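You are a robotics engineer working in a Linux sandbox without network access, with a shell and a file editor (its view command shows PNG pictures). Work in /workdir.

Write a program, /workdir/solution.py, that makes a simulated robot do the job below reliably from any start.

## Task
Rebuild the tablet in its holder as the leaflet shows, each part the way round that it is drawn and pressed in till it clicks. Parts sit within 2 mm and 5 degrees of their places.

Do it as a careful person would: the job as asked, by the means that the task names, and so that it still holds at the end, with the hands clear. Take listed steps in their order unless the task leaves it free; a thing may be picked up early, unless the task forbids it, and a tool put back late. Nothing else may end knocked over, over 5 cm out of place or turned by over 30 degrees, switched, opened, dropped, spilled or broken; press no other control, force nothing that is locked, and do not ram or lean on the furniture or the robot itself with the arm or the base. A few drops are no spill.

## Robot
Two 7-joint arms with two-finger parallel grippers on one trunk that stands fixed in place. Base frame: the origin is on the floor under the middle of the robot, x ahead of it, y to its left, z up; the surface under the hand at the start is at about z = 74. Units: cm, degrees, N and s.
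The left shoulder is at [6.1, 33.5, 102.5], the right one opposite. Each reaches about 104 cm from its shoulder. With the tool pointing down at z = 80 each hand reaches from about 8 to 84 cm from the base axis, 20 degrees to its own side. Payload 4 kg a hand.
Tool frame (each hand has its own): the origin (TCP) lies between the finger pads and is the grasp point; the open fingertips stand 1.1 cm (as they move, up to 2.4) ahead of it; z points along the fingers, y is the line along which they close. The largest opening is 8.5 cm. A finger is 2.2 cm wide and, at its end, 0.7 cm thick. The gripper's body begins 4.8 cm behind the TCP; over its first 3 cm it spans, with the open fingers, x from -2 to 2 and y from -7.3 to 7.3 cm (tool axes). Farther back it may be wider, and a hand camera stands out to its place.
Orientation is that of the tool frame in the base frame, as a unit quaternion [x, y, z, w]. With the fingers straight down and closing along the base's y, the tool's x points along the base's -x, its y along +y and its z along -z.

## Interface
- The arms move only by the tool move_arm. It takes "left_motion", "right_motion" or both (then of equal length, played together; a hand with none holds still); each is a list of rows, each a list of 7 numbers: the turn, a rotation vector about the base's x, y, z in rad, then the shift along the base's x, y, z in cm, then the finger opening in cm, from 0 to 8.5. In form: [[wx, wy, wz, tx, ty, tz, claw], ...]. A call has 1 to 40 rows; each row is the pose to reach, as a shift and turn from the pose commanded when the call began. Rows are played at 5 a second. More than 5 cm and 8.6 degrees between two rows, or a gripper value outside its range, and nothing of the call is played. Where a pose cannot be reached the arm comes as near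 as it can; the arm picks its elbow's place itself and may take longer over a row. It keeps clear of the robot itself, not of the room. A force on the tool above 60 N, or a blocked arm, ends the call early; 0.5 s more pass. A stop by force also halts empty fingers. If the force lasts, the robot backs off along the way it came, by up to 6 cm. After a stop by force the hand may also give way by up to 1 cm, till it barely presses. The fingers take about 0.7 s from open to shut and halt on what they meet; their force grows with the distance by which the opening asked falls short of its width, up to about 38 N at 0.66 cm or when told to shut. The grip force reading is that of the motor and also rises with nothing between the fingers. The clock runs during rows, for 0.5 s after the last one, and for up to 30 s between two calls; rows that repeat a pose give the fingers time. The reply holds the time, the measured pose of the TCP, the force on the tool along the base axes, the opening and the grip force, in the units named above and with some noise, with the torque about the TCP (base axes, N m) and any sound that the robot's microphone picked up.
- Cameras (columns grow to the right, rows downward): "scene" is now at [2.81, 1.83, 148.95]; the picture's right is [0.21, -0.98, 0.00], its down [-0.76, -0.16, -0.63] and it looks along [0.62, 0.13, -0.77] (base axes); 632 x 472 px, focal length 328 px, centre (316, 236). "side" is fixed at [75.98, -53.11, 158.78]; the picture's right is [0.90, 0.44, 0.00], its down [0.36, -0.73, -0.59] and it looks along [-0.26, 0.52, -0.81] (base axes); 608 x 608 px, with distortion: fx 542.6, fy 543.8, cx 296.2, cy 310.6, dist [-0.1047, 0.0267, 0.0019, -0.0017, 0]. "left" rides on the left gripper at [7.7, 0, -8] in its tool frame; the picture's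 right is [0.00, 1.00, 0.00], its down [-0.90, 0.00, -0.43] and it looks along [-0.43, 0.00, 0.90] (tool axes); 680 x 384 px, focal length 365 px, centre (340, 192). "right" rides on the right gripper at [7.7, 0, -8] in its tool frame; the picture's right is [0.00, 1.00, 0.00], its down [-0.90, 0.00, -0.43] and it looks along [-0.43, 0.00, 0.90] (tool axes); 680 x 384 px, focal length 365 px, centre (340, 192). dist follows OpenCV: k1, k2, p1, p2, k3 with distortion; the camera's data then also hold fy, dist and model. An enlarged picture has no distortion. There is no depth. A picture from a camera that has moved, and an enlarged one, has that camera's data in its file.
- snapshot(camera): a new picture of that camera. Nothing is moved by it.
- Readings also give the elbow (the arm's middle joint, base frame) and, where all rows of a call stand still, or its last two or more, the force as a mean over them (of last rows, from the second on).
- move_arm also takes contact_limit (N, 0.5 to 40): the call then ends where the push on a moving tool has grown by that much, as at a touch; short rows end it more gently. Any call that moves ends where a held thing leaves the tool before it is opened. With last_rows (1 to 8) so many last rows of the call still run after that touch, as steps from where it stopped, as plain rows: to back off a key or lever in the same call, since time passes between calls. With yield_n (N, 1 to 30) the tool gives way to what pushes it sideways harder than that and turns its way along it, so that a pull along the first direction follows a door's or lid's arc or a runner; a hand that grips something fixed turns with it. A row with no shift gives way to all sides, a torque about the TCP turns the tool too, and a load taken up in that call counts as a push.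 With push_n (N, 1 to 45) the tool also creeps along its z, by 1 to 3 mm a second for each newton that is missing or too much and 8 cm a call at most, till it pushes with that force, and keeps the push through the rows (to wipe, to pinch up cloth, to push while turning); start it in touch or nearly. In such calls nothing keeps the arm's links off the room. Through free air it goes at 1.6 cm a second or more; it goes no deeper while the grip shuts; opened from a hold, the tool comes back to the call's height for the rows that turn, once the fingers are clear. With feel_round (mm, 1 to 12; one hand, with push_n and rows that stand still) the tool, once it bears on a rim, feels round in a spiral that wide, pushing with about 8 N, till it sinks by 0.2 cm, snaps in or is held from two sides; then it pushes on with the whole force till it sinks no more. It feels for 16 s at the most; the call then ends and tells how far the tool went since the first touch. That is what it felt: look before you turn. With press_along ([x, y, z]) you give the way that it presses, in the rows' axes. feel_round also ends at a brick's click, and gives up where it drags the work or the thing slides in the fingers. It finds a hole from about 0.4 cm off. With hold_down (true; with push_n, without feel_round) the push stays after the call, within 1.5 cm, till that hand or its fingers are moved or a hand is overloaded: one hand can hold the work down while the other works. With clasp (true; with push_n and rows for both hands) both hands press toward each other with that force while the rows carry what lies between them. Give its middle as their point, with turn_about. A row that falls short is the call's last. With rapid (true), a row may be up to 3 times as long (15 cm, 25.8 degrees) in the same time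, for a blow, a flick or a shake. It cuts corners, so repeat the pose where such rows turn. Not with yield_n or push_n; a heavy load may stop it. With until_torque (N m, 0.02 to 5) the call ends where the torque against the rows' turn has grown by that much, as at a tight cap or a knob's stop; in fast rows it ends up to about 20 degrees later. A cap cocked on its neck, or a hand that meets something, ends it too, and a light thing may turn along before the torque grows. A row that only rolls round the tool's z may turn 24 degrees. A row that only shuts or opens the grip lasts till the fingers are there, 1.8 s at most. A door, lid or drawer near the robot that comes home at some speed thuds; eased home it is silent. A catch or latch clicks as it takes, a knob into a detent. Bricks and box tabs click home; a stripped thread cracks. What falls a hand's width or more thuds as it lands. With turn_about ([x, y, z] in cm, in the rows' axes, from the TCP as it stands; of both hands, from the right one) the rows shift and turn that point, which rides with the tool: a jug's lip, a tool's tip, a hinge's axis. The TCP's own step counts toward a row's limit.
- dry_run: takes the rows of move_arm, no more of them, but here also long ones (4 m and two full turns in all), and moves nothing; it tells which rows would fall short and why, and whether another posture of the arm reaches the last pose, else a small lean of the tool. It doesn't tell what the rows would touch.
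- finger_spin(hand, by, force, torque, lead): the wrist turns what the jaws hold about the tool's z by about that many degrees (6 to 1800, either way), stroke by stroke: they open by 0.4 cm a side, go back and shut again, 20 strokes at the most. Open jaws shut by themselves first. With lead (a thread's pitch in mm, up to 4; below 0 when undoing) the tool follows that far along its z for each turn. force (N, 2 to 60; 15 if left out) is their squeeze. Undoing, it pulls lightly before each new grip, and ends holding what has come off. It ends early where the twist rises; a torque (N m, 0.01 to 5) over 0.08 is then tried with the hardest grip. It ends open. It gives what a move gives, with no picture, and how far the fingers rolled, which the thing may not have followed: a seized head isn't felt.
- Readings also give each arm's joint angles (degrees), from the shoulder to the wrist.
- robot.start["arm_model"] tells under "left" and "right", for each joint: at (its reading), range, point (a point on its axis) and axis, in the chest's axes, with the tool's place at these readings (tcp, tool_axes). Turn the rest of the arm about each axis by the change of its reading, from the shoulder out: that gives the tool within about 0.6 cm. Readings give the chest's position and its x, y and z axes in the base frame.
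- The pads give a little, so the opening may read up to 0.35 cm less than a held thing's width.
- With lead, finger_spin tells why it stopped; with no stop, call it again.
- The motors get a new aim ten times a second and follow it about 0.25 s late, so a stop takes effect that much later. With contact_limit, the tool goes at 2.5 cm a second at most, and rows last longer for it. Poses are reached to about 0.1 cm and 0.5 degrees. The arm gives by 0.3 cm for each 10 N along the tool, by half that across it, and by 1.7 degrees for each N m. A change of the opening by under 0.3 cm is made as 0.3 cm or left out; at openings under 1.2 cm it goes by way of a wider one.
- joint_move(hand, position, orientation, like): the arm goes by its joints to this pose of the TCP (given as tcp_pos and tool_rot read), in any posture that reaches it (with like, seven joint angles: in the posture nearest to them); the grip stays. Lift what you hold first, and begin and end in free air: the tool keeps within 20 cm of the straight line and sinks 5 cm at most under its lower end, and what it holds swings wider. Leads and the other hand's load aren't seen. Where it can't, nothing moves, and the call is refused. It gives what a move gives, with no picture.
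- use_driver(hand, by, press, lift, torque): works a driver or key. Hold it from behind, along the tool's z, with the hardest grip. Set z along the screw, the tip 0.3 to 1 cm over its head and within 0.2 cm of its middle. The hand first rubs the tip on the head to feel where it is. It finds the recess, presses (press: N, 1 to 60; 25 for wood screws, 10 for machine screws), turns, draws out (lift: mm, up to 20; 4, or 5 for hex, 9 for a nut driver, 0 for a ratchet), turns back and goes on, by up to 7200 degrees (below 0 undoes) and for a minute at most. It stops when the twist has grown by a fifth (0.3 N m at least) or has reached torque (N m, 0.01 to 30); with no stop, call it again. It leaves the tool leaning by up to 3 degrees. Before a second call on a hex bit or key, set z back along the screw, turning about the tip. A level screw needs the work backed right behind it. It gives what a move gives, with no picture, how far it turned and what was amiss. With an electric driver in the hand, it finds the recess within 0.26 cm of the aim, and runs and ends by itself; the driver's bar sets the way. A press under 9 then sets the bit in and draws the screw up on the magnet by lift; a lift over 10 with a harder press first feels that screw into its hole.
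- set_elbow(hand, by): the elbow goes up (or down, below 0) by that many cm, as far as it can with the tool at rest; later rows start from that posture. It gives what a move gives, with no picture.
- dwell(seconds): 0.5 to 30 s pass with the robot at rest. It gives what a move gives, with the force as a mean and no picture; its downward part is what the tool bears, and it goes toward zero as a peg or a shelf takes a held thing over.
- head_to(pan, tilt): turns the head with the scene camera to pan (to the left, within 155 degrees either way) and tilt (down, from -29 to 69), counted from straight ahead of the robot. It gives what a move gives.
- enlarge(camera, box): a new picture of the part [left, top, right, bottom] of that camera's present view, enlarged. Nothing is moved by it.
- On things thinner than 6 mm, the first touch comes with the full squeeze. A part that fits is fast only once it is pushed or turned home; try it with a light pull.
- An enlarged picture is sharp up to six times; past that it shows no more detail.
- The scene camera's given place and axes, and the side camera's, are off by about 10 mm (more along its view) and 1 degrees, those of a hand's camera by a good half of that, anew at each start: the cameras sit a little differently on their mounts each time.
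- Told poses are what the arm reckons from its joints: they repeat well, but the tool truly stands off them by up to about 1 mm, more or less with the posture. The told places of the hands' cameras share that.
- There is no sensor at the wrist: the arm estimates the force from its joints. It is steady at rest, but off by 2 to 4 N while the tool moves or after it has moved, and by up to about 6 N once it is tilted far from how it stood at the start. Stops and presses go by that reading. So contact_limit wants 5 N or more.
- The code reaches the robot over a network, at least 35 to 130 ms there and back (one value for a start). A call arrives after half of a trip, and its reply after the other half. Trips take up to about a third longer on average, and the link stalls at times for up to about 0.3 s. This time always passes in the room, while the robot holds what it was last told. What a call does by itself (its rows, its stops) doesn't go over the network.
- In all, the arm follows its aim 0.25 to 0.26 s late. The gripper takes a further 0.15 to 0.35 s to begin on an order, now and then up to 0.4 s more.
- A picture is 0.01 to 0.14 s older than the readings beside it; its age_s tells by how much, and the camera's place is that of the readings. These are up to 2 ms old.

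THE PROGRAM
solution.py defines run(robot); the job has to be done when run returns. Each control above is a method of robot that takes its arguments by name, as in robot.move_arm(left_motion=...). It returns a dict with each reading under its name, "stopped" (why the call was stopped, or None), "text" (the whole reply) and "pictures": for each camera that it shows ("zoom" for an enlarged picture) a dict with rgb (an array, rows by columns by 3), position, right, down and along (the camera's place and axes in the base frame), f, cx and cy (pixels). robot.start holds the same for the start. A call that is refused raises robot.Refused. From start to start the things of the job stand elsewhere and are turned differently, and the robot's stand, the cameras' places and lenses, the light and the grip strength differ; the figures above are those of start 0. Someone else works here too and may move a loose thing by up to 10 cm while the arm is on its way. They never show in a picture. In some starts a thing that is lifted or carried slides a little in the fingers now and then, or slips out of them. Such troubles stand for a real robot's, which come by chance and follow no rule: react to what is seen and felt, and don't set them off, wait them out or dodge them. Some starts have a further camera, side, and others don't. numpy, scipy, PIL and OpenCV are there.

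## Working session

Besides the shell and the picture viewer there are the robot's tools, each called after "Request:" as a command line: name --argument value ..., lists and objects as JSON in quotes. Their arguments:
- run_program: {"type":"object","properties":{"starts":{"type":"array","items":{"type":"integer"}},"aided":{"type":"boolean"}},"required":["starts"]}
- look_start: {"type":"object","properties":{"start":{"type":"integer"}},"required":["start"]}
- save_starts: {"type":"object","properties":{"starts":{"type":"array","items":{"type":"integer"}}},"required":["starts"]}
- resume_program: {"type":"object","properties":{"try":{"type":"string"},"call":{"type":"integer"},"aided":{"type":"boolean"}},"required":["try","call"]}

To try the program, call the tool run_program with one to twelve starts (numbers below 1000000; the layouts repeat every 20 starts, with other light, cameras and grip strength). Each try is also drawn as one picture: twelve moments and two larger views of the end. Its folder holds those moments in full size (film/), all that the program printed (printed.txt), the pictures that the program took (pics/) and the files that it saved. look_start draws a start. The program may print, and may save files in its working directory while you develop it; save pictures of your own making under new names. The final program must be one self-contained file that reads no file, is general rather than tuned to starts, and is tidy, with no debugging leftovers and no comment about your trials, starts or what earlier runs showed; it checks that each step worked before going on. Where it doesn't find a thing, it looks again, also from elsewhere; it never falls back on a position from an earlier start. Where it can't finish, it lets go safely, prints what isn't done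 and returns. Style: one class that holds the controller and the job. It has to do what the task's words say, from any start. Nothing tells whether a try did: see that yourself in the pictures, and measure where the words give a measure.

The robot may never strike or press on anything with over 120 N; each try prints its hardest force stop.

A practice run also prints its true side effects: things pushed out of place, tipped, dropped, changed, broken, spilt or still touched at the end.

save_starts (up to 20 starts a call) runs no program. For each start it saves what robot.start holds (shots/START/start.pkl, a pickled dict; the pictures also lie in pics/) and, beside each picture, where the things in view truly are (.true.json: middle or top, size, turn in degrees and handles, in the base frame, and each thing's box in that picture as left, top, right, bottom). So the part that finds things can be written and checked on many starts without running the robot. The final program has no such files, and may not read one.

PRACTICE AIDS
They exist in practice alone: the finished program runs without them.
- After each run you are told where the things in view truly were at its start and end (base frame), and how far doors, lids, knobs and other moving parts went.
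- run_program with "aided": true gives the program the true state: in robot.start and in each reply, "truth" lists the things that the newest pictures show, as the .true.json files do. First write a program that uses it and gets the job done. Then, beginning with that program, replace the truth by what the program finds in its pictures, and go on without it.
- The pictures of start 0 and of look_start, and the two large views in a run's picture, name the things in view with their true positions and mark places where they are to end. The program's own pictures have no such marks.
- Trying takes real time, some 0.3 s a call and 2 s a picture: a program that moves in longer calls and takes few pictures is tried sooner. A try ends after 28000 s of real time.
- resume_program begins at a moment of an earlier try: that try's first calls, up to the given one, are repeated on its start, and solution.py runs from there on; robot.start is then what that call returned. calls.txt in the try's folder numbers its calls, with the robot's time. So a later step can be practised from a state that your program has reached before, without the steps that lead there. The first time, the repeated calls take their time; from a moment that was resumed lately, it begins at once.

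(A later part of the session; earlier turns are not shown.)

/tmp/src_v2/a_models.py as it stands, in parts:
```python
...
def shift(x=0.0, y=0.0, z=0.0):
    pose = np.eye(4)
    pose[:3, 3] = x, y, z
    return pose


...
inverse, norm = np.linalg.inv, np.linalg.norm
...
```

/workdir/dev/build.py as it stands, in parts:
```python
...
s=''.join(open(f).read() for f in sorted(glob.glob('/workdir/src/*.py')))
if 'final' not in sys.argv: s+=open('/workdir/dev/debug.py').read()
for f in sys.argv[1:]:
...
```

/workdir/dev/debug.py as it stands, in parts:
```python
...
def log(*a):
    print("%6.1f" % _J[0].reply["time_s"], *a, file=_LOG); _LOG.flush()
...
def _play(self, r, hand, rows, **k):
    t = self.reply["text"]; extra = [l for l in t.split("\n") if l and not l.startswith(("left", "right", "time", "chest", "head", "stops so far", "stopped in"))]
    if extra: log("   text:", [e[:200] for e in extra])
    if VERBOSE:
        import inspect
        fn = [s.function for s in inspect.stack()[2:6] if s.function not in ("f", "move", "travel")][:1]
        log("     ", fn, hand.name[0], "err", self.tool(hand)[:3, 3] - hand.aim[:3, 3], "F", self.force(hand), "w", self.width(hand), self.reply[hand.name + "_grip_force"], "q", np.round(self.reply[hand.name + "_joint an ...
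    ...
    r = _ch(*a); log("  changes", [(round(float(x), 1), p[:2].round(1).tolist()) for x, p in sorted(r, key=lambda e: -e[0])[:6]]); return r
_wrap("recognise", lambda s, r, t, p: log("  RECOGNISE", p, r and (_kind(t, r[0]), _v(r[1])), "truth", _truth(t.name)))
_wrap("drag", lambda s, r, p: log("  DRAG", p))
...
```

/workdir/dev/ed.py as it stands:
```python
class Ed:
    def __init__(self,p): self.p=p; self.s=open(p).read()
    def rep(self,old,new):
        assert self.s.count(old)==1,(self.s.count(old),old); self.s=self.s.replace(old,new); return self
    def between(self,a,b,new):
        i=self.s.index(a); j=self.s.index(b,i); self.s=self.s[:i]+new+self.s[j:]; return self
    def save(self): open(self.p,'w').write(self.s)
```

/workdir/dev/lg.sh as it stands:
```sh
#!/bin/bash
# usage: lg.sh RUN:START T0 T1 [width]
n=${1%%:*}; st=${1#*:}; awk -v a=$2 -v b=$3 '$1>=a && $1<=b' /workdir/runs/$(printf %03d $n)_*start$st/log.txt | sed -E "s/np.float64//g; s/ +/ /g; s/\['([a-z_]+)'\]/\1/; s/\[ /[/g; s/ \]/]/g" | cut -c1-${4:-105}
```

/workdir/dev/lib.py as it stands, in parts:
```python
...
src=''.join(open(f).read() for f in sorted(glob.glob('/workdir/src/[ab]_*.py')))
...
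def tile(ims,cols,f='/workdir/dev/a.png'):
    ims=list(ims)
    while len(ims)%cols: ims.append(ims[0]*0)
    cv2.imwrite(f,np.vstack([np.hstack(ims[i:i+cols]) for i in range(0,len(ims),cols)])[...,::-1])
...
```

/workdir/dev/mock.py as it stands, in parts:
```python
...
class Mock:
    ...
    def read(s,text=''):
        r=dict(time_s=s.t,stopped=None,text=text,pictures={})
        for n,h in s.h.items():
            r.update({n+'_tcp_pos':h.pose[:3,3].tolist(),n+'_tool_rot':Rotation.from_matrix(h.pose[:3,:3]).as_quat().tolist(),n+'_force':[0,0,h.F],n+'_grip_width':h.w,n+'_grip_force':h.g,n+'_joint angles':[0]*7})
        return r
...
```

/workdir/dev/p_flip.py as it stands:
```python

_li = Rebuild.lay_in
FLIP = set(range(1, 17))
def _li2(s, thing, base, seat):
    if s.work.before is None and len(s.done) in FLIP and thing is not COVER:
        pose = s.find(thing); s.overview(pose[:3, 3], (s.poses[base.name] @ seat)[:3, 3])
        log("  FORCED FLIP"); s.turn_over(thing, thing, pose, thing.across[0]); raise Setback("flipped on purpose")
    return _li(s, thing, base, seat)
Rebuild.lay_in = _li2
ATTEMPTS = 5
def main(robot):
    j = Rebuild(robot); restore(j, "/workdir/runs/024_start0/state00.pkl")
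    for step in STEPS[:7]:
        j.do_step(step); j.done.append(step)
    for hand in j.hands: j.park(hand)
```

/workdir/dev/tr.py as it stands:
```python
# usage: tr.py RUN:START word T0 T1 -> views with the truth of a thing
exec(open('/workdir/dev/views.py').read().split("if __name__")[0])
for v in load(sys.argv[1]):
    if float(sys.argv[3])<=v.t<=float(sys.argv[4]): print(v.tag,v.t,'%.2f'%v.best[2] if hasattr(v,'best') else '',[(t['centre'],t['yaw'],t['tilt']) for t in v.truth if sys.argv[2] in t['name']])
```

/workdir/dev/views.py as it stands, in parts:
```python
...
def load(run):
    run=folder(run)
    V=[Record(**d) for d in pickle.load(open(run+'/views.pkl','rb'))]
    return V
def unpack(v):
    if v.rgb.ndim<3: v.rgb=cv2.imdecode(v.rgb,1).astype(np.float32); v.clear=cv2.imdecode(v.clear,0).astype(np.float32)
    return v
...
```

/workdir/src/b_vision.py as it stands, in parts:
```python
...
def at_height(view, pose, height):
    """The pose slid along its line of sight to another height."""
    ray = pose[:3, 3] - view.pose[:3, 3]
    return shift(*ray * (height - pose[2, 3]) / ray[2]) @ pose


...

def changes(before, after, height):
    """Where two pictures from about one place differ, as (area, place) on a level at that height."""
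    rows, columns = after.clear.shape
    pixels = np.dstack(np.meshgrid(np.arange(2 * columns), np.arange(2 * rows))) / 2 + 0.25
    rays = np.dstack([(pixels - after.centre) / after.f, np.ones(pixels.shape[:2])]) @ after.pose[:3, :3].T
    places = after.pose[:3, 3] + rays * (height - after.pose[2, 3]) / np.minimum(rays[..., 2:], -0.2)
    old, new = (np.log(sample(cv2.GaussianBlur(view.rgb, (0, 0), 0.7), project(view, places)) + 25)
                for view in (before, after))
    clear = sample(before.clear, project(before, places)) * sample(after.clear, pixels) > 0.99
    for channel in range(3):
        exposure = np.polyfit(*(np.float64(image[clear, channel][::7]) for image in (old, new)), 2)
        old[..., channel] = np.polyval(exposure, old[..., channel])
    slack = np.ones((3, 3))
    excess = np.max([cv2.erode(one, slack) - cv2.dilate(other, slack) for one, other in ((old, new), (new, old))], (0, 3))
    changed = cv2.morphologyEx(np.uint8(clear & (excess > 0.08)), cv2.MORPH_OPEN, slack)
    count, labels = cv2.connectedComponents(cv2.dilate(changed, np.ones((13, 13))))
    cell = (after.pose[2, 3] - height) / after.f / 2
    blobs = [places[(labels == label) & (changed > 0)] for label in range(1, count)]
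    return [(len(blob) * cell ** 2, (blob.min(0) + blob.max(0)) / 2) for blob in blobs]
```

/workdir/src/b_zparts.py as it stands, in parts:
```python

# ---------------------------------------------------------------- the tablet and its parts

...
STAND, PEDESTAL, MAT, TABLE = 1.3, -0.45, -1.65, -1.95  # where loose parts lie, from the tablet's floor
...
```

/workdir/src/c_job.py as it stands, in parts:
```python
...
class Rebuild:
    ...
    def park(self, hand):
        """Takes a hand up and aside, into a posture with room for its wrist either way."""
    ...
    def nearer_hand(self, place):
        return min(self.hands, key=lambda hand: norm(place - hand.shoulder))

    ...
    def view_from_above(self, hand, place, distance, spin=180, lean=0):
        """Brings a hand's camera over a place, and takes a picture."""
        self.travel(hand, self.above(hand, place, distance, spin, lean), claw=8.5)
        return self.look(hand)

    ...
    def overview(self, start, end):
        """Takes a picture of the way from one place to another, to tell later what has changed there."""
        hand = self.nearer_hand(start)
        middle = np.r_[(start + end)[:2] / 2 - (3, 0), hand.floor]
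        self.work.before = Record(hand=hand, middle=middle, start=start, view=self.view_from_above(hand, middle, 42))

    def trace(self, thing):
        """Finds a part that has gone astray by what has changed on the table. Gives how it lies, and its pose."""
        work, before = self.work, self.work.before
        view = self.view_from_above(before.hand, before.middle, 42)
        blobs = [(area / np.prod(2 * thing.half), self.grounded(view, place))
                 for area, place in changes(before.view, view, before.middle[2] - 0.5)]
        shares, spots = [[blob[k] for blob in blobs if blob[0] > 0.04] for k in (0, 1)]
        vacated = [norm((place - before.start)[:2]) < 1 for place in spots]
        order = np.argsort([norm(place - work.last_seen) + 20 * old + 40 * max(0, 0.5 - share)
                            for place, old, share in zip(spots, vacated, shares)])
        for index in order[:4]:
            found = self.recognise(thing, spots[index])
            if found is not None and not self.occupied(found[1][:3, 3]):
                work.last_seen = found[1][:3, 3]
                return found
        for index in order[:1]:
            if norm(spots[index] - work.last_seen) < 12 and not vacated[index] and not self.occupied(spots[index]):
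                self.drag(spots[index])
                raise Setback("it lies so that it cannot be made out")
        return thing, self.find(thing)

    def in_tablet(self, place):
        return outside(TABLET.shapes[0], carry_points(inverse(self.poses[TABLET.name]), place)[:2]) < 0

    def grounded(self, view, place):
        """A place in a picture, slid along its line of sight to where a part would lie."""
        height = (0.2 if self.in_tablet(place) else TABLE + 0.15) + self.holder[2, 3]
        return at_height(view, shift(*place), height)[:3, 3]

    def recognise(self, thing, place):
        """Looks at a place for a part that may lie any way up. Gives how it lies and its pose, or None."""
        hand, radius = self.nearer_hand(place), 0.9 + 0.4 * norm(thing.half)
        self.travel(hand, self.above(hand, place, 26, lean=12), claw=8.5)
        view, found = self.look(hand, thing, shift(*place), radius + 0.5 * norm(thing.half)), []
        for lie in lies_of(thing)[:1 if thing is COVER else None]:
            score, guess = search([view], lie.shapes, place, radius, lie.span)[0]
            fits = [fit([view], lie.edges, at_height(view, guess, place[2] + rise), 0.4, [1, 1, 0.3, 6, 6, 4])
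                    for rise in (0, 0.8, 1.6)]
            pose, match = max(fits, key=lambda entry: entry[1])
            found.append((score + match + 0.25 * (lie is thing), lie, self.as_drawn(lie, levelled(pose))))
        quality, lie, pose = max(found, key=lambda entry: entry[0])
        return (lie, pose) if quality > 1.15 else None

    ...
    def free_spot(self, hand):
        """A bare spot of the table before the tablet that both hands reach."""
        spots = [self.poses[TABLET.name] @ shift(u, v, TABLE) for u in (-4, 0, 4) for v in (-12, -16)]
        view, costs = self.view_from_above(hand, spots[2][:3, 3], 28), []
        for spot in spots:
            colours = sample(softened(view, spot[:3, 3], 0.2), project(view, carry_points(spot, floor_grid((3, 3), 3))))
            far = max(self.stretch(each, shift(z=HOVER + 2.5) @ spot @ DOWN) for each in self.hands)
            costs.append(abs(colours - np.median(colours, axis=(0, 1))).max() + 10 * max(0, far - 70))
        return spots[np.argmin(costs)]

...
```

```bash
cd /workdir && grep -v "err \[" runs/028_start0/log.txt | grep -E "STEP|FORCED|RECOG|!!|TIPPED|changes|real|DRA" | sed -E 's/ +/ /g; s/\[ /[/g; s/array//' | cut -c1-190
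```

```text
 117.6 STEP 0 main board call 3
 155.6 STEP 1 wide shield call 36
 163.9 FORCED FLIP
 219.1 TIPPED -52
 219.1 !! fit_part flipped on purpose
 228.9 changes [(375.9, [55.5, -18.5]), (244.1, [49.1, -35.1]), (13.2, [67.2, 11.3]), (11.4, [57.8, 4.8]), (11.1, [71.8, 21.5]), (8.5, [21.8, -0.2])]
 239.7 RECOGNISE [44.08 7.97 74.09] ('DOWN', ([44.39, 7.93, 74.32, 0. , 0. , -65.17])) truth [([44.1, 7.9, 74.2], 115.0, 180)]
 311.0 TIPPED -52
 311.0 !! fit_part it had to be turned over
 321.2 changes [(425.3, [55.4, -17.8]), (272.8, [49.2, -34.4]), (20.8, [71.8, 24.9]), (19.1, [57.5, 5.8]), (16.6, [64.4, 9.0]), (14.5, [21.8, 3.3])]
 332.4 RECOGNISE [44.17 15.93 74.09] ('UP', ([44.47, 15.85, 74. , 0. , 0. , 25.12])) truth [([44.2, 15.9, 74.2], -155.0, 0)]
 375.7 STEP 2 small shield call 159
 384.6 FORCED FLIP
 442.9 TIPPED -52
 442.9 !! fit_part flipped on purpose
 453.8 changes [(4.8, [59.8, -22.2]), (3.7, [44.8, 7.5]), (0.3, [63.0, 12.2]), (0.1, [67.6, 17.4]), (0.0, [66.3, 20.8]), (0.0, [67.5, 10.6])]
 465.1 RECOGNISE [44. 7.93 74.09] ('DOWN', ([44.36, 7.91, 74.36, 0. , 0. , 25.59])) truth [([44.1, 7.9, 74.2], 25.0, 180)]
 474.8 !! fit_part it does not lie where it should
 488.2 changes [(4.8, [59.8, -22.4]), (3.8, [44.9, 2.2]), (0.5, [62.6, 17.1]), (0.4, [21.4, -54.7]), (0.3, [66.3, 21.0]), (0.2, [65.8, 13.6])]
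 499.6 RECOGNISE [44.13 2.44 74.09] ('DOWN', ([44.48, 2.41, 74.34, 0. , 0. , 16.71])) truth [([44.2, 2.4, 74.2], 16.0, 180)]
 568.1 TIPPED -52
 568.1 !! fit_part it had to be turned over
 577.7 changes [(299.3, [54.1, -20.2]), (278.1, [48.9, -36.2]), (73.0, [63.6, -22.9]), (25.1, [58.9, 5.5]), (19.3, [70.2, 15.5]), (11.3, [42.1, 36.2])]
 588.4 RECOGNISE [44.35 11.88 74.09] ('UP', ([44.57, 11.87, 73.98, 0. , 0. , 25.02])) truth [([44.4, 11.9, 74.2], 25.0, 0)]
 607.4 !! play the left arm stopped: stopped in row 6 (left hand): the held thing left the tool; the commanded pose is now the measured one
 607.4 !! fit_part the left arm stopped: stopped in row 6 (left hand): the held thing left the tool; the commanded pose is now the measured one
 618.5 changes [(4.8, [59.8, -22.5]), (4.2, [48.1, 11.3]), (0.9, [65.7, 12.9]), (0.9, [67.0, 20.5]), (0.6, [19.4, 48.0]), (0.2, [63.0, 1.3])]
 629.8 RECOGNISE [47.45 11.85 74.09] ('UP', ([47.55, 11.89, 73.98, 0. , 0. , 8.15])) truth [([47.4, 11.9, 74.2], 8.0, 0)]
 698.2 STEP 3 large camera call 341
 707.0 FORCED FLIP
 760.8 TIPPED -52
 760.8 !! fit_part flipped on purpose
 770.2 changes [(419.7, [54.1, -13.7]), (175.8, [49.3, -28.3]), (6.8, [65.1, 14.5]), (3.2, [64.2, 15.6]), (2.1, [44.2, 7.4]), (1.4, [22.3, 26.5])]
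 782.9 RECOGNISE [43.44 7.47 74.09] ('DOWN', ([43.74, 7.38, 73.75, 0. , 0. , -68.09])) truth [([43.5, 7.4, 74.3], 112.0, 180)]
 850.0 TIPPED -52
 850.0 !! fit_part it had to be turned over
 859.8 changes [(350.1, [51.6, -23.0]), (318.6, [54.0, -13.0]), (4.2, [64.2, 15.6]), (2.7, [64.2, 11.5]), (1.9, [44.3, 15.6]), (1.7, [22.3, 26.0])]
 871.0 RECOGNISE [43.55 16.01 74.09] ('UP', ([43.79, 15.98, 74.05, -0. , -0. , -134.33])) truth [([43.6, 16.0, 74.3], -45.0, 0)]
 911.3 STEP 4 small camera call 463
 920.3 FORCED FLIP
 974.5 TIPPED -52
 974.5 !! fit_part flipped on purpose
 984.1 changes [(276.2, [54.6, -20.9]), (249.3, [49.1, -36.5]), (58.9, [64.1, -22.6]), (10.0, [63.7, 14.9]), (9.8, [70.4, 16.3]), (9.2, [59.4, 3.8])]
 994.5 RECOGNISE [44.72 8.48 74.09] ('DOWN', ([44.86, 8.47, 73.8 , -0. , -0. , -108.31])) truth [([44.7, 8.5, 74.3], 73.0, 180)]
1061.6 TIPPED -52
1061.6 !! fit_part it had to be turned over
1071.8 changes [(293.5, [54.5, -20.1]), (275.8, [49.3, -36.0]), (70.9, [63.9, -22.7]), (21.1, [60.0, 5.5]), (19.2, [70.3, 16.0]), (11.0, [64.0, 14.4])]
1083.0 RECOGNISE [43.28 15.26 74.09] ('DOWN', ([43.27, 15.38, 73.8 , 0. , 0. , -87.92])) truth [([43.1, 15.4, 74.3], -86.0, 180)]
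1124.9 !! play the right arm stopped: out of reach
1124.9 !! fit_part the right arm stopped: out of reach
1131.1 changes [(187.8, [49.5, -35.7]), (175.5, [54.4, -24.7]), (1.5, [45.0, 7.7]), (1.4, [62.8, 15.6]), (1.3, [67.4, 11.4]), (1.3, [59.9, -16.8])]
1143.0 RECOGNISE [44.22 8.1 74.09] ('DOWN', ([44.42, 8.09, 73.82, 0. , 0. , -66.99])) truth [([44.2, 8.1, 74.3], -65.0, 180)]
1208.6 TIPPED -52
1208.6 !! fit_part it had to be turned over
1218.8 changes [(353.2, [54.8, -20.4]), (271.4, [49.6, -36.1]), (17.6, [70.0, 15.9]), (17.0, [65.1, 16.4]), (14.9, [57.3, 9.7]), (10.1, [42.0, 36.1])]
1229.9 RECOGNISE [46.6 16.7 74.09] ('DOWN', ([46.69, 16.73, 73.79, -0. , -0. , -108.88])) truth [([46.5, 16.8, 74.3], -18.0, 180)]
1297.2 TIPPED -52
1297.2 !! fit_part it had to be turned over
1300.2 STEP 5 vibration motor call 668
1306.8 FORCED FLIP
1360.7 TIPPED -52
1360.7 !! fit_part flipped on purpose
1370.4 changes [(3.7, [54.2, -3.3]), (1.4, [47.3, 9.1]), (1.1, [54.1, -11.5]), (0.8, [22.4, -41.4]), (0.3, [48.0, -3.0]), (0.2, [54.3, 19.8])]
1381.8 RECOGNISE [46.78 9.3 74.09] ('UP', ([46.93, 9.29, 74. , -0. , -0. , -90. ])) truth [([46.7, 9.3, 74.2], 133.0, 0)]
1417.5 STEP 6 card reader call 741
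1426.3 FORCED FLIP
1480.8 TIPPED -52
1480.8 !! fit_part flipped on purpose
1490.5 changes [(317.5, [53.8, -18.3]), (268.5, [47.9, -35.3]), (111.1, [62.8, -20.8]), (29.9, [71.1, 19.2]), (24.4, [58.0, 7.0]), (10.7, [42.1, 36.1])]
1501.5 RECOGNISE [44.14 8.05 74.09] ('DOWN', ([44.36, 8.11, 74.26, 0. , 0. , 27.87])) truth [([44.1, 8.1, 74.2], 28.0, 180)]
1566.3 TIPPED -52
1566.3 !! fit_part it had to be turned over
1576.7 changes [(303.6, [54.0, -18.9]), (254.3, [47.9, -35.7]), (101.3, [64.5, -21.0]), (21.8, [59.9, 6.5]), (18.0, [21.1, -0.4]), (14.2, [71.3, 20.5])]
1589.3 RECOGNISE [48.09 16.02 74.09] ('UP', ([48.36, 16.07, 74.21, 0. , 0. , 32.31])) truth [([48.1, 16.1, 74.2], 32.0, 0)]
1634.0 real 1154.5356018543243 cpu 40.151413158 views 241
```

```bash
cd /workdir && python3 dev/views.py 28:0 4 0.45 recognise
```

```text
(no output)
```

View /workdir/dev/a.png

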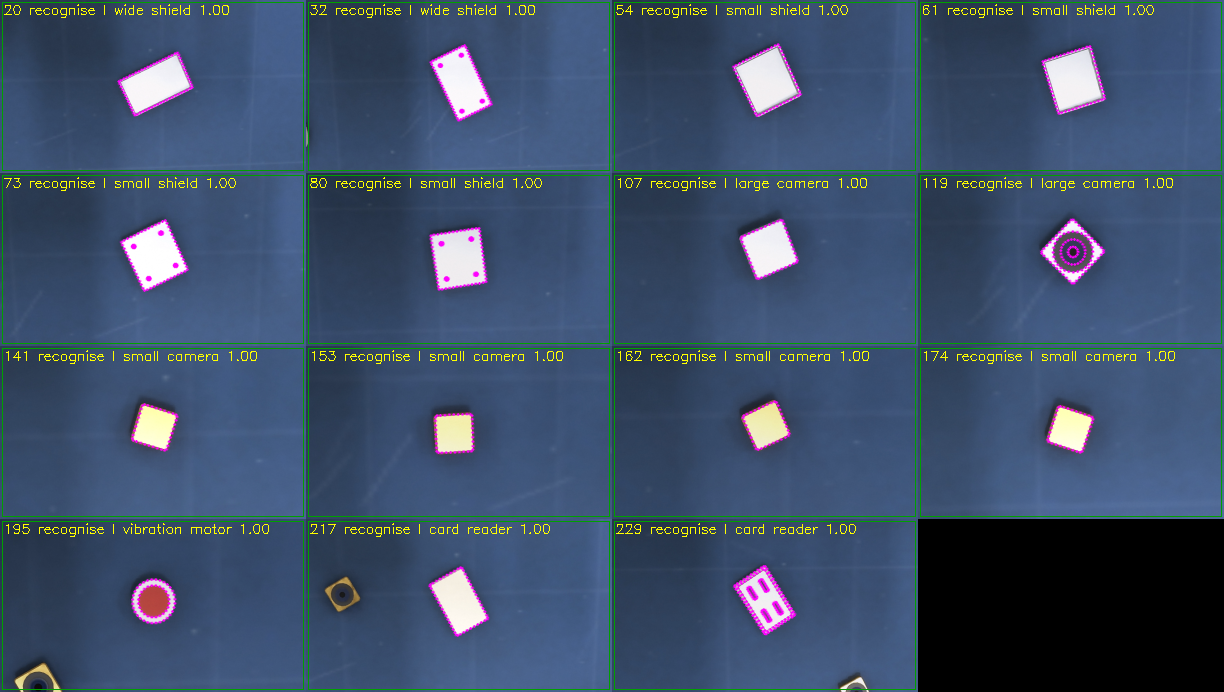

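```bash
cd /workdir && python3 dev/tr.py 28:0 "small shield" 453 476; dev/lg.sh 28:0 465 475 150; dev/lg.sh 28:0 1100 1126 150; python3 - <<'E'
exec(open('/workdir/dev/views.py').read().split("if __name__")[0])
print([(v.tag,v.t) for v in load('28:0') if 'view_from' in v.tag][:12])
E
```

```text
53 view_from_above r  453.8  [([44.1, 7.9, 74.2], 25.0, 180)]
54 recognise l small shield 465.1 1.00 [([44.1, 7.9, 74.2], 25.0, 180)]
55 sight l small shield 467.4 1.00 [([44.1, 7.9, 74.2], 25.0, 180)]
56 sight l small shield 468.8 0.97 [([44.1, 7.9, 74.2], 25.0, 180)]
57 view_from_above l  471.0  [([44.1, 7.9, 74.2], 25.0, 180)]
58 sight l small shield 474.8 0.10 [([44.2, 2.4, 74.2], 16.0, 180)]
59 sight l small shield 474.8 0.16 [([44.2, 2.4, 74.2], 16.0, 180)]
 465.1 recognise l err [-0. -0.06 0.05] F [-0.7 1.2 -0.8] w 8.52 0.0 q [31 17 -4 116 2 34 -36]
 465.1 RECOGNISE [44. 7.93 74.09] ('DOWN', array([44.36, 7.91, 74.36, 0. , 0. , 25.59])) truth [([44.1, 7.9, 74.2], 25.0, 180)]
 467.4 measure l err [-0.01 -0.01 -0.12] F [0.3 1.4 -1.9] w 8.52 0.1 q [40 34 -2 106 4 34 -44]
 468.8 measure l err [-0.06 -0.03 0.02] F [-0.9 0. -1.1] w 8.52 0.1 q [33 30 -3 115 4 29 -39]
 468.8 measured [44.29 7.8 74.06 0. 0. 24.91] z-floor -1.90 match 0.97
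 471.0 view_from_above l err [-0.04 0.01 0.03] F [-0.4 0.7 -1.1] w 8.52 0.0 q [24 28 -4 92 2 60 -29]
 471.0 RELAY [-4. -16. -1.95 0. 0. -0.]
 471.0 PLAN small shield ('left', 'cost 0.8', 'w', (2.0), 'post', array([-0., 0., 0., 205.]))
 473.1 pick l err [0.01 -0.04 0.03] F [0.3 0.8 -0.8] w 2.76 0.0 q [35 37 2 103 -2 40 -56]
 474.8 measure l err [-0.01 -0.04 0.02] F [0. 1.3 -1.2] w 2.76 0.1 q [37 43 3 91 -3 47 -58]
 474.8 !! fit_part it does not lie where it should
1100.7 pick l err [0.07 -0.01 0.24] F [1.2 1.2 4.2] w 1.01 21.4 q [19 40 -9 113 12 28 -40]
1103.2 pick l err [0.02 -0.02 0.01] F [-0.6 0.2 -1.9] w 1.01 19.2 q [18 35 -10 112 11 34 -39]
1103.2 held [0.03 -0.11 -0.24 -0.1 -0.04 -0.09] match 1.00 w 1.01
1105.1 set_down l err [-0.03 -0.04 -0.03] F [0.9 1.4 -1.4] w 1.01 19.3 q [30 38 -5 103 5 39 -63]
1105.1 slid [0.08 -0. 0. -0. 0. -0.06] match 1.00 w 1.01
1107.5 set_down l err [-0. 0.02 -0.] F [0. -0.5 -0.8] w 1.01 18.7 q [30 42 -4 104 5 34 -63]
1109.2 set_down l err [0.03 0.01 -0.] F [-0.4 0. -0.4] w 1.01 18.3 q [30 42 -4 104 5 34 -63]
1110.7 release l err [0.03 -0. 0.01] F [-0.3 -0.1 -0.3] w 1.32 0.1 q [30 42 -4 104 5 34 -63]
1112.3 lift l err [-0.02 0.04 0.03] F [-0.7 -1.3 -1.4] w 1.32 0.1 q [30 37 -5 103 5 40 -62]
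1116.6 park l err [0.05 0.05 0.02] F [-0.2 -0.7 -0.2] w 1.32 0.0 q [-37 10 -22 101 4 70 104]
1124.9 !! play the right arm stopped: out of reach
1124.9 pick r err [0. 0. 0.] F [0.8 0.6 1.4] w 1.75 0.0 q [-19 45 -86 145 107 61 -91]
1124.9 !! fit_part the right arm stopped: out of reach
[('0 view_from_above l ', 119.5), ('10 view_from_above r ', 163.9), ('11 view_from_above r ', 166.3), ('19 view_from_above r ', 228.9), ('23 view_from_above l ', 245.7), ('31 view_from_above r ', 321.2), ('44 view_from_above r ', 384.6), ('45 view_from_above r ', 387.0), ('53 view_from_above r ', 453.8), ('57 view_from_above l ', 471.0), ('60 view_from_above r ', 488.2), ('64 view_from_above l ', 505.5)]
```

```bash
cd /workdir && grep -n -A3 "^1124.9" runs/028_start0/log.txt | cut -c1-300 | head -8; ls runs/028_start0 | head -30; grep -n "112[45]\." runs/028_start0/calls.txt | cut -c1-300; python3 dev/views.py 28:0 2 0.9 10 19 44 53
```

```text
564:1124.9   !! play the right arm stopped: out of reach
565:1124.9       ['pick'] r err [0. 0. 0.] F [0.8 0.6 1.4] w 1.75 0.0 q [-19  45 -86 145 107  61 -91]
566:1124.9   !! fit_part the right arm stopped: out of reach
567-1126.4       ['release'] r err [ 0.   -0.03  0.01] F [0.9 0.6 1.3] w 2.09 0.0 q [-19  45 -86 145 107  61 -91]
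568-1128.1       ['lift'] r err [0.01 0.01 0.02] F [-0.4  0.9  1.2] w 2.09 0.1 q [-29  38 -96 140  95  56 -79]
569-1131.1       ['view_from_above'] r err [-0.02  0.04  0.  ] F [-0.1  0.9 -0.8] w 8.47 0.1 q [ 16  57 -69  24  57 112 -40]
calls.txt
film
film.png
log.txt
pics
printed.txt
solution.py
state00.pkl
state01.pkl
state02.pkl
state03.pkl
state04.pkl
state05.pkl
state06.pkl
views.pkl
632:632 1124.9 s move_arm
```

View /workdir/dev/a.png

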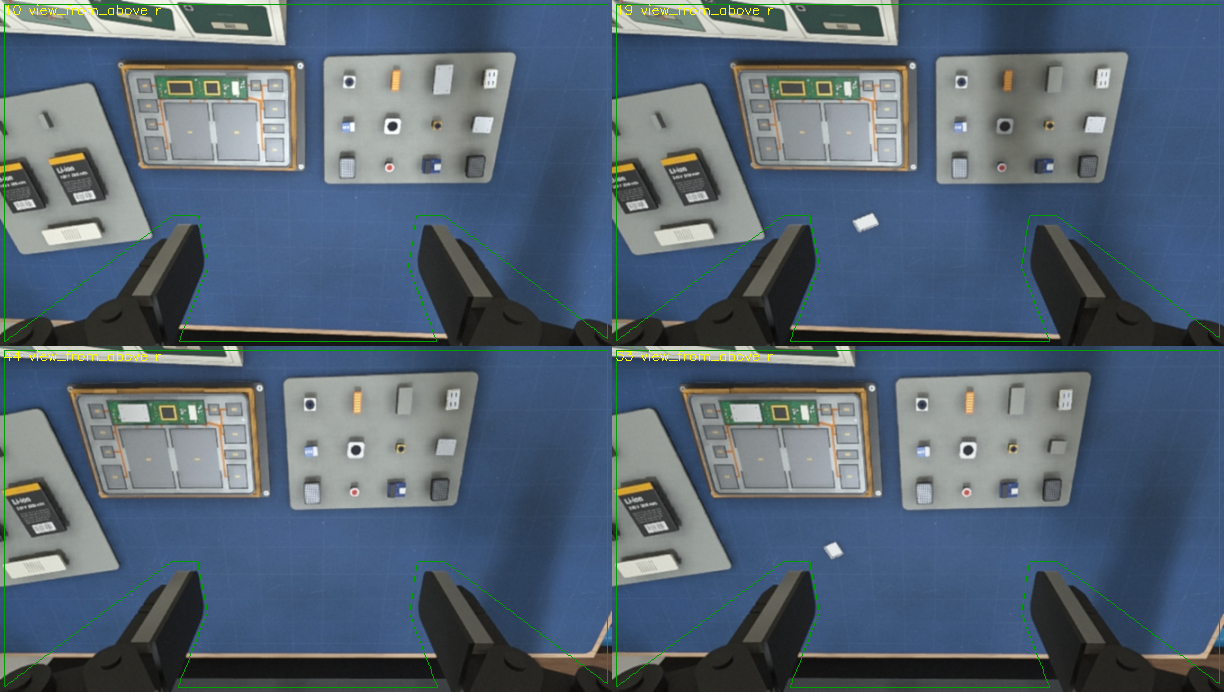

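```bash
cd /workdir && python3 - <<'E'
exec(open('dev/ed.py').read())
e=Ed('src/b_vision.py')
e.rep("""    slack = np.ones((3, 3))
""","""    cell, slack = (after.pose[2, 3] - height) / after.f / 2, np.ones((3, 3))
    old += cv2.GaussianBlur(np.clip(new - old, -0.6, 0.6) * clear[..., None], (0, 0), 0.9 / cell)  # soft shadows move
""")
e.rep("""    cell = (after.pose[2, 3] - height) / after.f / 2
""","")
e.save()
e=Ed('src/c_job.py')
e.rep("10 * max(0, far - 70))","10 * max(0, abs(far - 66) - 4))")
e.save()
E
cat > dev/t7.py <<'E'
exec(open('/workdir/dev/views.py').read().split("if __name__")[0])
V=load(sys.argv[1]); ims=[]
for pr in sys.argv[2:]:
    a,b=(unpack(V[int(i)]) for i in pr.split(','))
    t=time.time(); r=changes(a,b,75.46); print(pr,'%.2fs'%(time.time()-t),[(round(float(x),1),p[:2].round(1).tolist()) for x,p in sorted(r,key=lambda e:-e[0])[:6]])
E
python3 dev/t7.py 28:0 10,19 10,31 44,53 44,60 44,72 44,79
```

```text
10,19 0.52s [(10.6, [44.8, 7.7]), (5.1, [65.4, -16.9]), (3.4, [67.3, 7.1]), (2.3, [41.5, -26.9]), (1.3, [73.3, -11.5]), (1.1, [32.3, -39.2])]
10,31 0.47s [(6.8, [45.1, 14.9]), (5.7, [65.4, -16.7]), (3.6, [67.1, 5.5]), (3.3, [73.2, -10.9]), (2.4, [42.3, -25.9]), (1.9, [59.9, -10.6])]
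44,53 0.40s [(6.9, [44.6, 7.5]), (3.9, [59.6, -22.4]), (0.0, [67.6, 17.3])]
44,60 0.40s [(7.2, [45.0, 2.2]), (3.8, [59.7, -22.6]), (0.2, [67.4, 21.2]), (0.2, [21.7, -53.7]), (0.1, [66.4, 20.9]), (0.1, [66.2, 13.3])]
44,72 0.45s [(7.5, [45.0, 11.4]), (5.0, [70.1, 7.4]), (3.8, [70.6, 23.5]), (3.3, [41.2, -27.2]), (2.4, [59.7, -22.6]), (2.3, [70.5, -13.3])]
44,79 0.42s [(8.2, [48.0, 11.4]), (4.2, [59.8, -22.4]), (0.6, [67.5, 20.1]), (0.4, [67.5, 16.5]), (0.2, [18.9, 48.5]), (0.2, [56.5, 1.2])]
```

```bash
cd /workdir && python3 - <<'E'
exec(open('dev/ed.py').read())
e=Ed('src/b_vision.py')
e.rep("""    old += cv2.GaussianBlur(np.clip(new - old, -0.6, 0.6) * clear[..., None], (0, 0), 0.9 / cell)  # soft shadows move
""","""    shade = cv2.GaussianBlur(np.dstack([new - old, np.ones_like(old[..., 0])]) * clear[..., None], (0, 0), 0.9 / cell)
    old += shade[..., :3] / (shade[..., 3:] + 1e-6)  # the arm's soft shadow may have moved
""")
e.save()
E
cat > dev/t7.py <<'E'
exec(open('/workdir/dev/views.py').read().split("if __name__")[0])
exec(src[src.index('def changes'):src.index('# ---------------------------------------------------------------- the tablet and')].replace("    count, labels","    globals().update(DBG=(old,new,excess,changed))\n    count, labels"))
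V=load(sys.argv[1]); ims=[]
for pr in sys.argv[2:]:
    a,b=(unpack(V[int(i)]) for i in pr.split(','))
    t=time.time(); r=changes(a,b,75.46); print(pr,'%.2fs'%(time.time()-t),[(round(float(x),1),p[:2].round(1).tolist()) for x,p in sorted(r,key=lambda e:-e[0])[:6]])
    o,n,e,c=DBG; im=np.clip(np.exp(n)-25,0,255).astype(np.uint8); im[c>0]=(255,0,0); ims.append(cv2.resize(im,None,fx=.5,fy=.5,interpolation=cv2.INTER_AREA))
tile(ims,2)
E
python3 dev/t7.py 28:0 10,19 10,31 44,72 44,79
```

```text
10,19 0.58s [(12.7, [44.9, 7.7]), (5.0, [65.4, -16.9]), (3.4, [67.3, 7.1]), (0.8, [21.7, 53.3]), (0.7, [65.7, -10.6]), (0.7, [54.5, -16.4])]
10,31 0.58s [(8.4, [44.8, 15.2]), (5.7, [65.4, -16.7]), (3.6, [67.1, 5.5]), (2.8, [22.3, 51.4]), (1.9, [59.9, -10.6]), (1.0, [65.7, -10.6])]
44,72 0.48s [(9.4, [45.0, 11.5]), (3.9, [70.2, 8.5]), (2.4, [59.7, -22.6]), (1.7, [54.4, -16.7]), (1.4, [65.4, -11.1]), (1.3, [65.7, -15.7])]
44,79 0.47s [(10.0, [48.0, 11.5]), (4.2, [59.8, -22.4]), (1.5, [18.5, 48.0]), (0.6, [67.5, 20.1]), (0.4, [67.5, 16.5]), (0.2, [56.5, 1.2])]
```

View /workdir/dev/a.png

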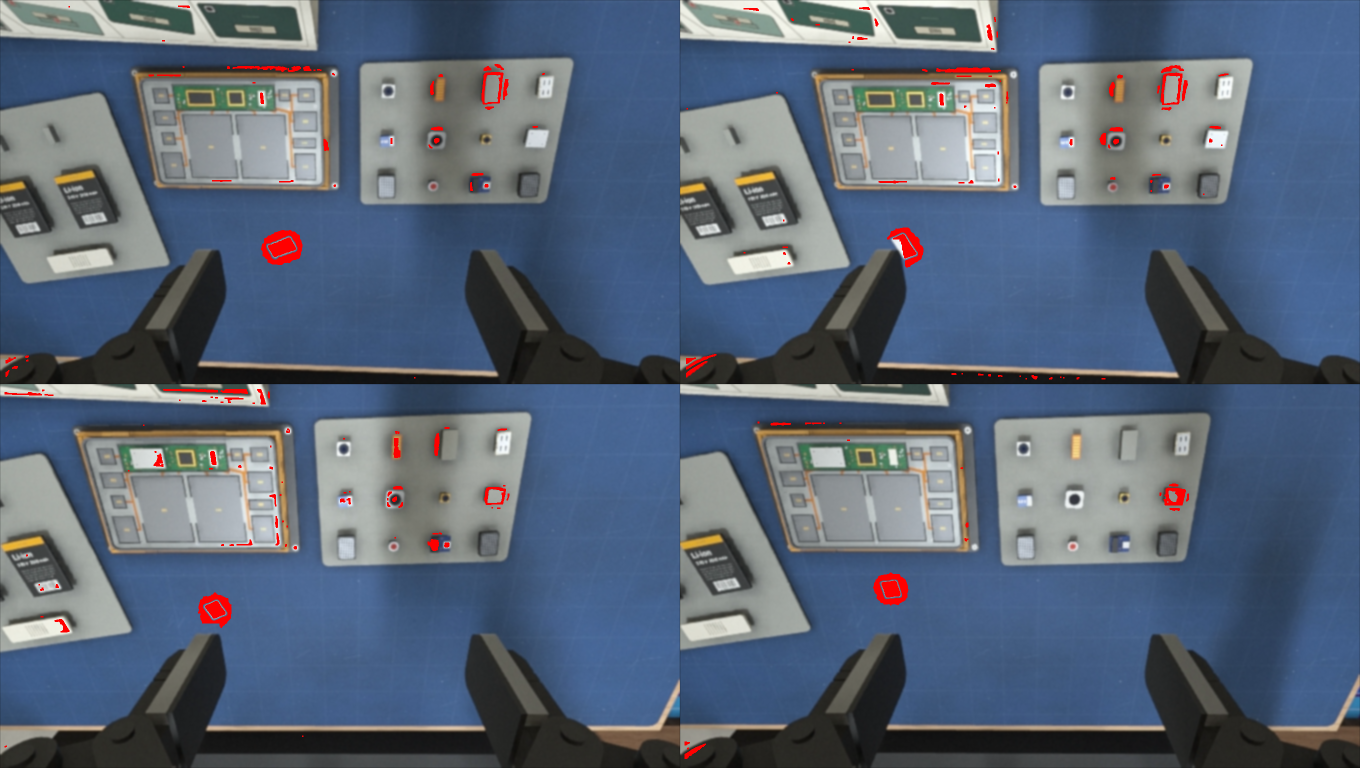

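```bash
cd /workdir && python3 - <<'E'
exec(open('dev/ed.py').read())
e=Ed('src/b_vision.py')
e.between("    shade = cv2.GaussianBlur(np.dstack","    excess =","")
e.save()
e=Ed('src/c_job.py')
e.rep("""        self.work.before = Record(hand=hand, middle=middle, start=start, view=self.view_from_above(hand, middle, 42))
""","""        self.park(hand)  # coming from there, the arm casts the same shadow each time
        self.work.before = Record(hand=hand, middle=middle, start=start, view=self.view_from_above(hand, middle, 42))
""")
e.rep("""        view = self.view_from_above(before.hand, before.middle, 42)
""","""        self.park(before.hand)
        view = self.view_from_above(before.hand, before.middle, 42)
""")
e.rep("""        for index in order[:4]:
            found = self.recognise(thing, spots[index])
""","""        below = np.r_[work.last_seen[:2], self.ground(work.last_seen)]
        for spot, radius in [(spots[index], 0.9) for index in order[:4]] + [(below, 3.0)]:
            found = self.recognise(thing, spot, radius + 0.4 * norm(thing.half))
""")
e.rep("""    def grounded(self, view, place):
        \"\"\"A place in a picture, slid along its line of sight to where a part would lie.\"\"\"
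        height = (0.2 if self.in_tablet(place) else TABLE + 0.15) + self.holder[2, 3]
        return at_height(view, shift(*place), height)[:3, 3]

    def recognise(self, thing, place):""","""    def ground(self, place):
        \"\"\"About the height at which a part would lie at a place.\"\"\"
        return (0.2 if self.in_tablet(place) else TABLE + 0.15) + self.holder[2, 3]

    def recognise(self, thing, place, radius):""")
e.rep("hand, radius = self.nearer_hand(place), 0.9 + 0.4 * norm(thing.half)","hand = self.nearer_hand(place)")
e.rep("(area / np.prod(2 * thing.half), self.grounded(view, place))","(area / np.prod(2 * thing.half), at_height(view, shift(*place), self.ground(place))[:3, 3])")
e.save()
e=Ed('dev/debug.py')
e.rep('lambda s, r, t, p: log("  RECOGNISE"','lambda s, r, t, p, radius: log("  RECOGNISE"')
e.rep("""    if extra: log("   text:",""","""    if "short" in t: extra += [l for l in t.split("\\n") if "short" in l]
    if extra: log("   text:",""")
e.save()
E
python3 dev/build.py && python3 dev/mock.py 9 slip=3 row=10 lie=1 last=4 2>&1 | tail -5
```

```text
wide shield: it slipped out of the fingers
wide shield: it had to be turned over
The tablet is rebuilt.
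seated 7 of 17 t 561.999999999993
```

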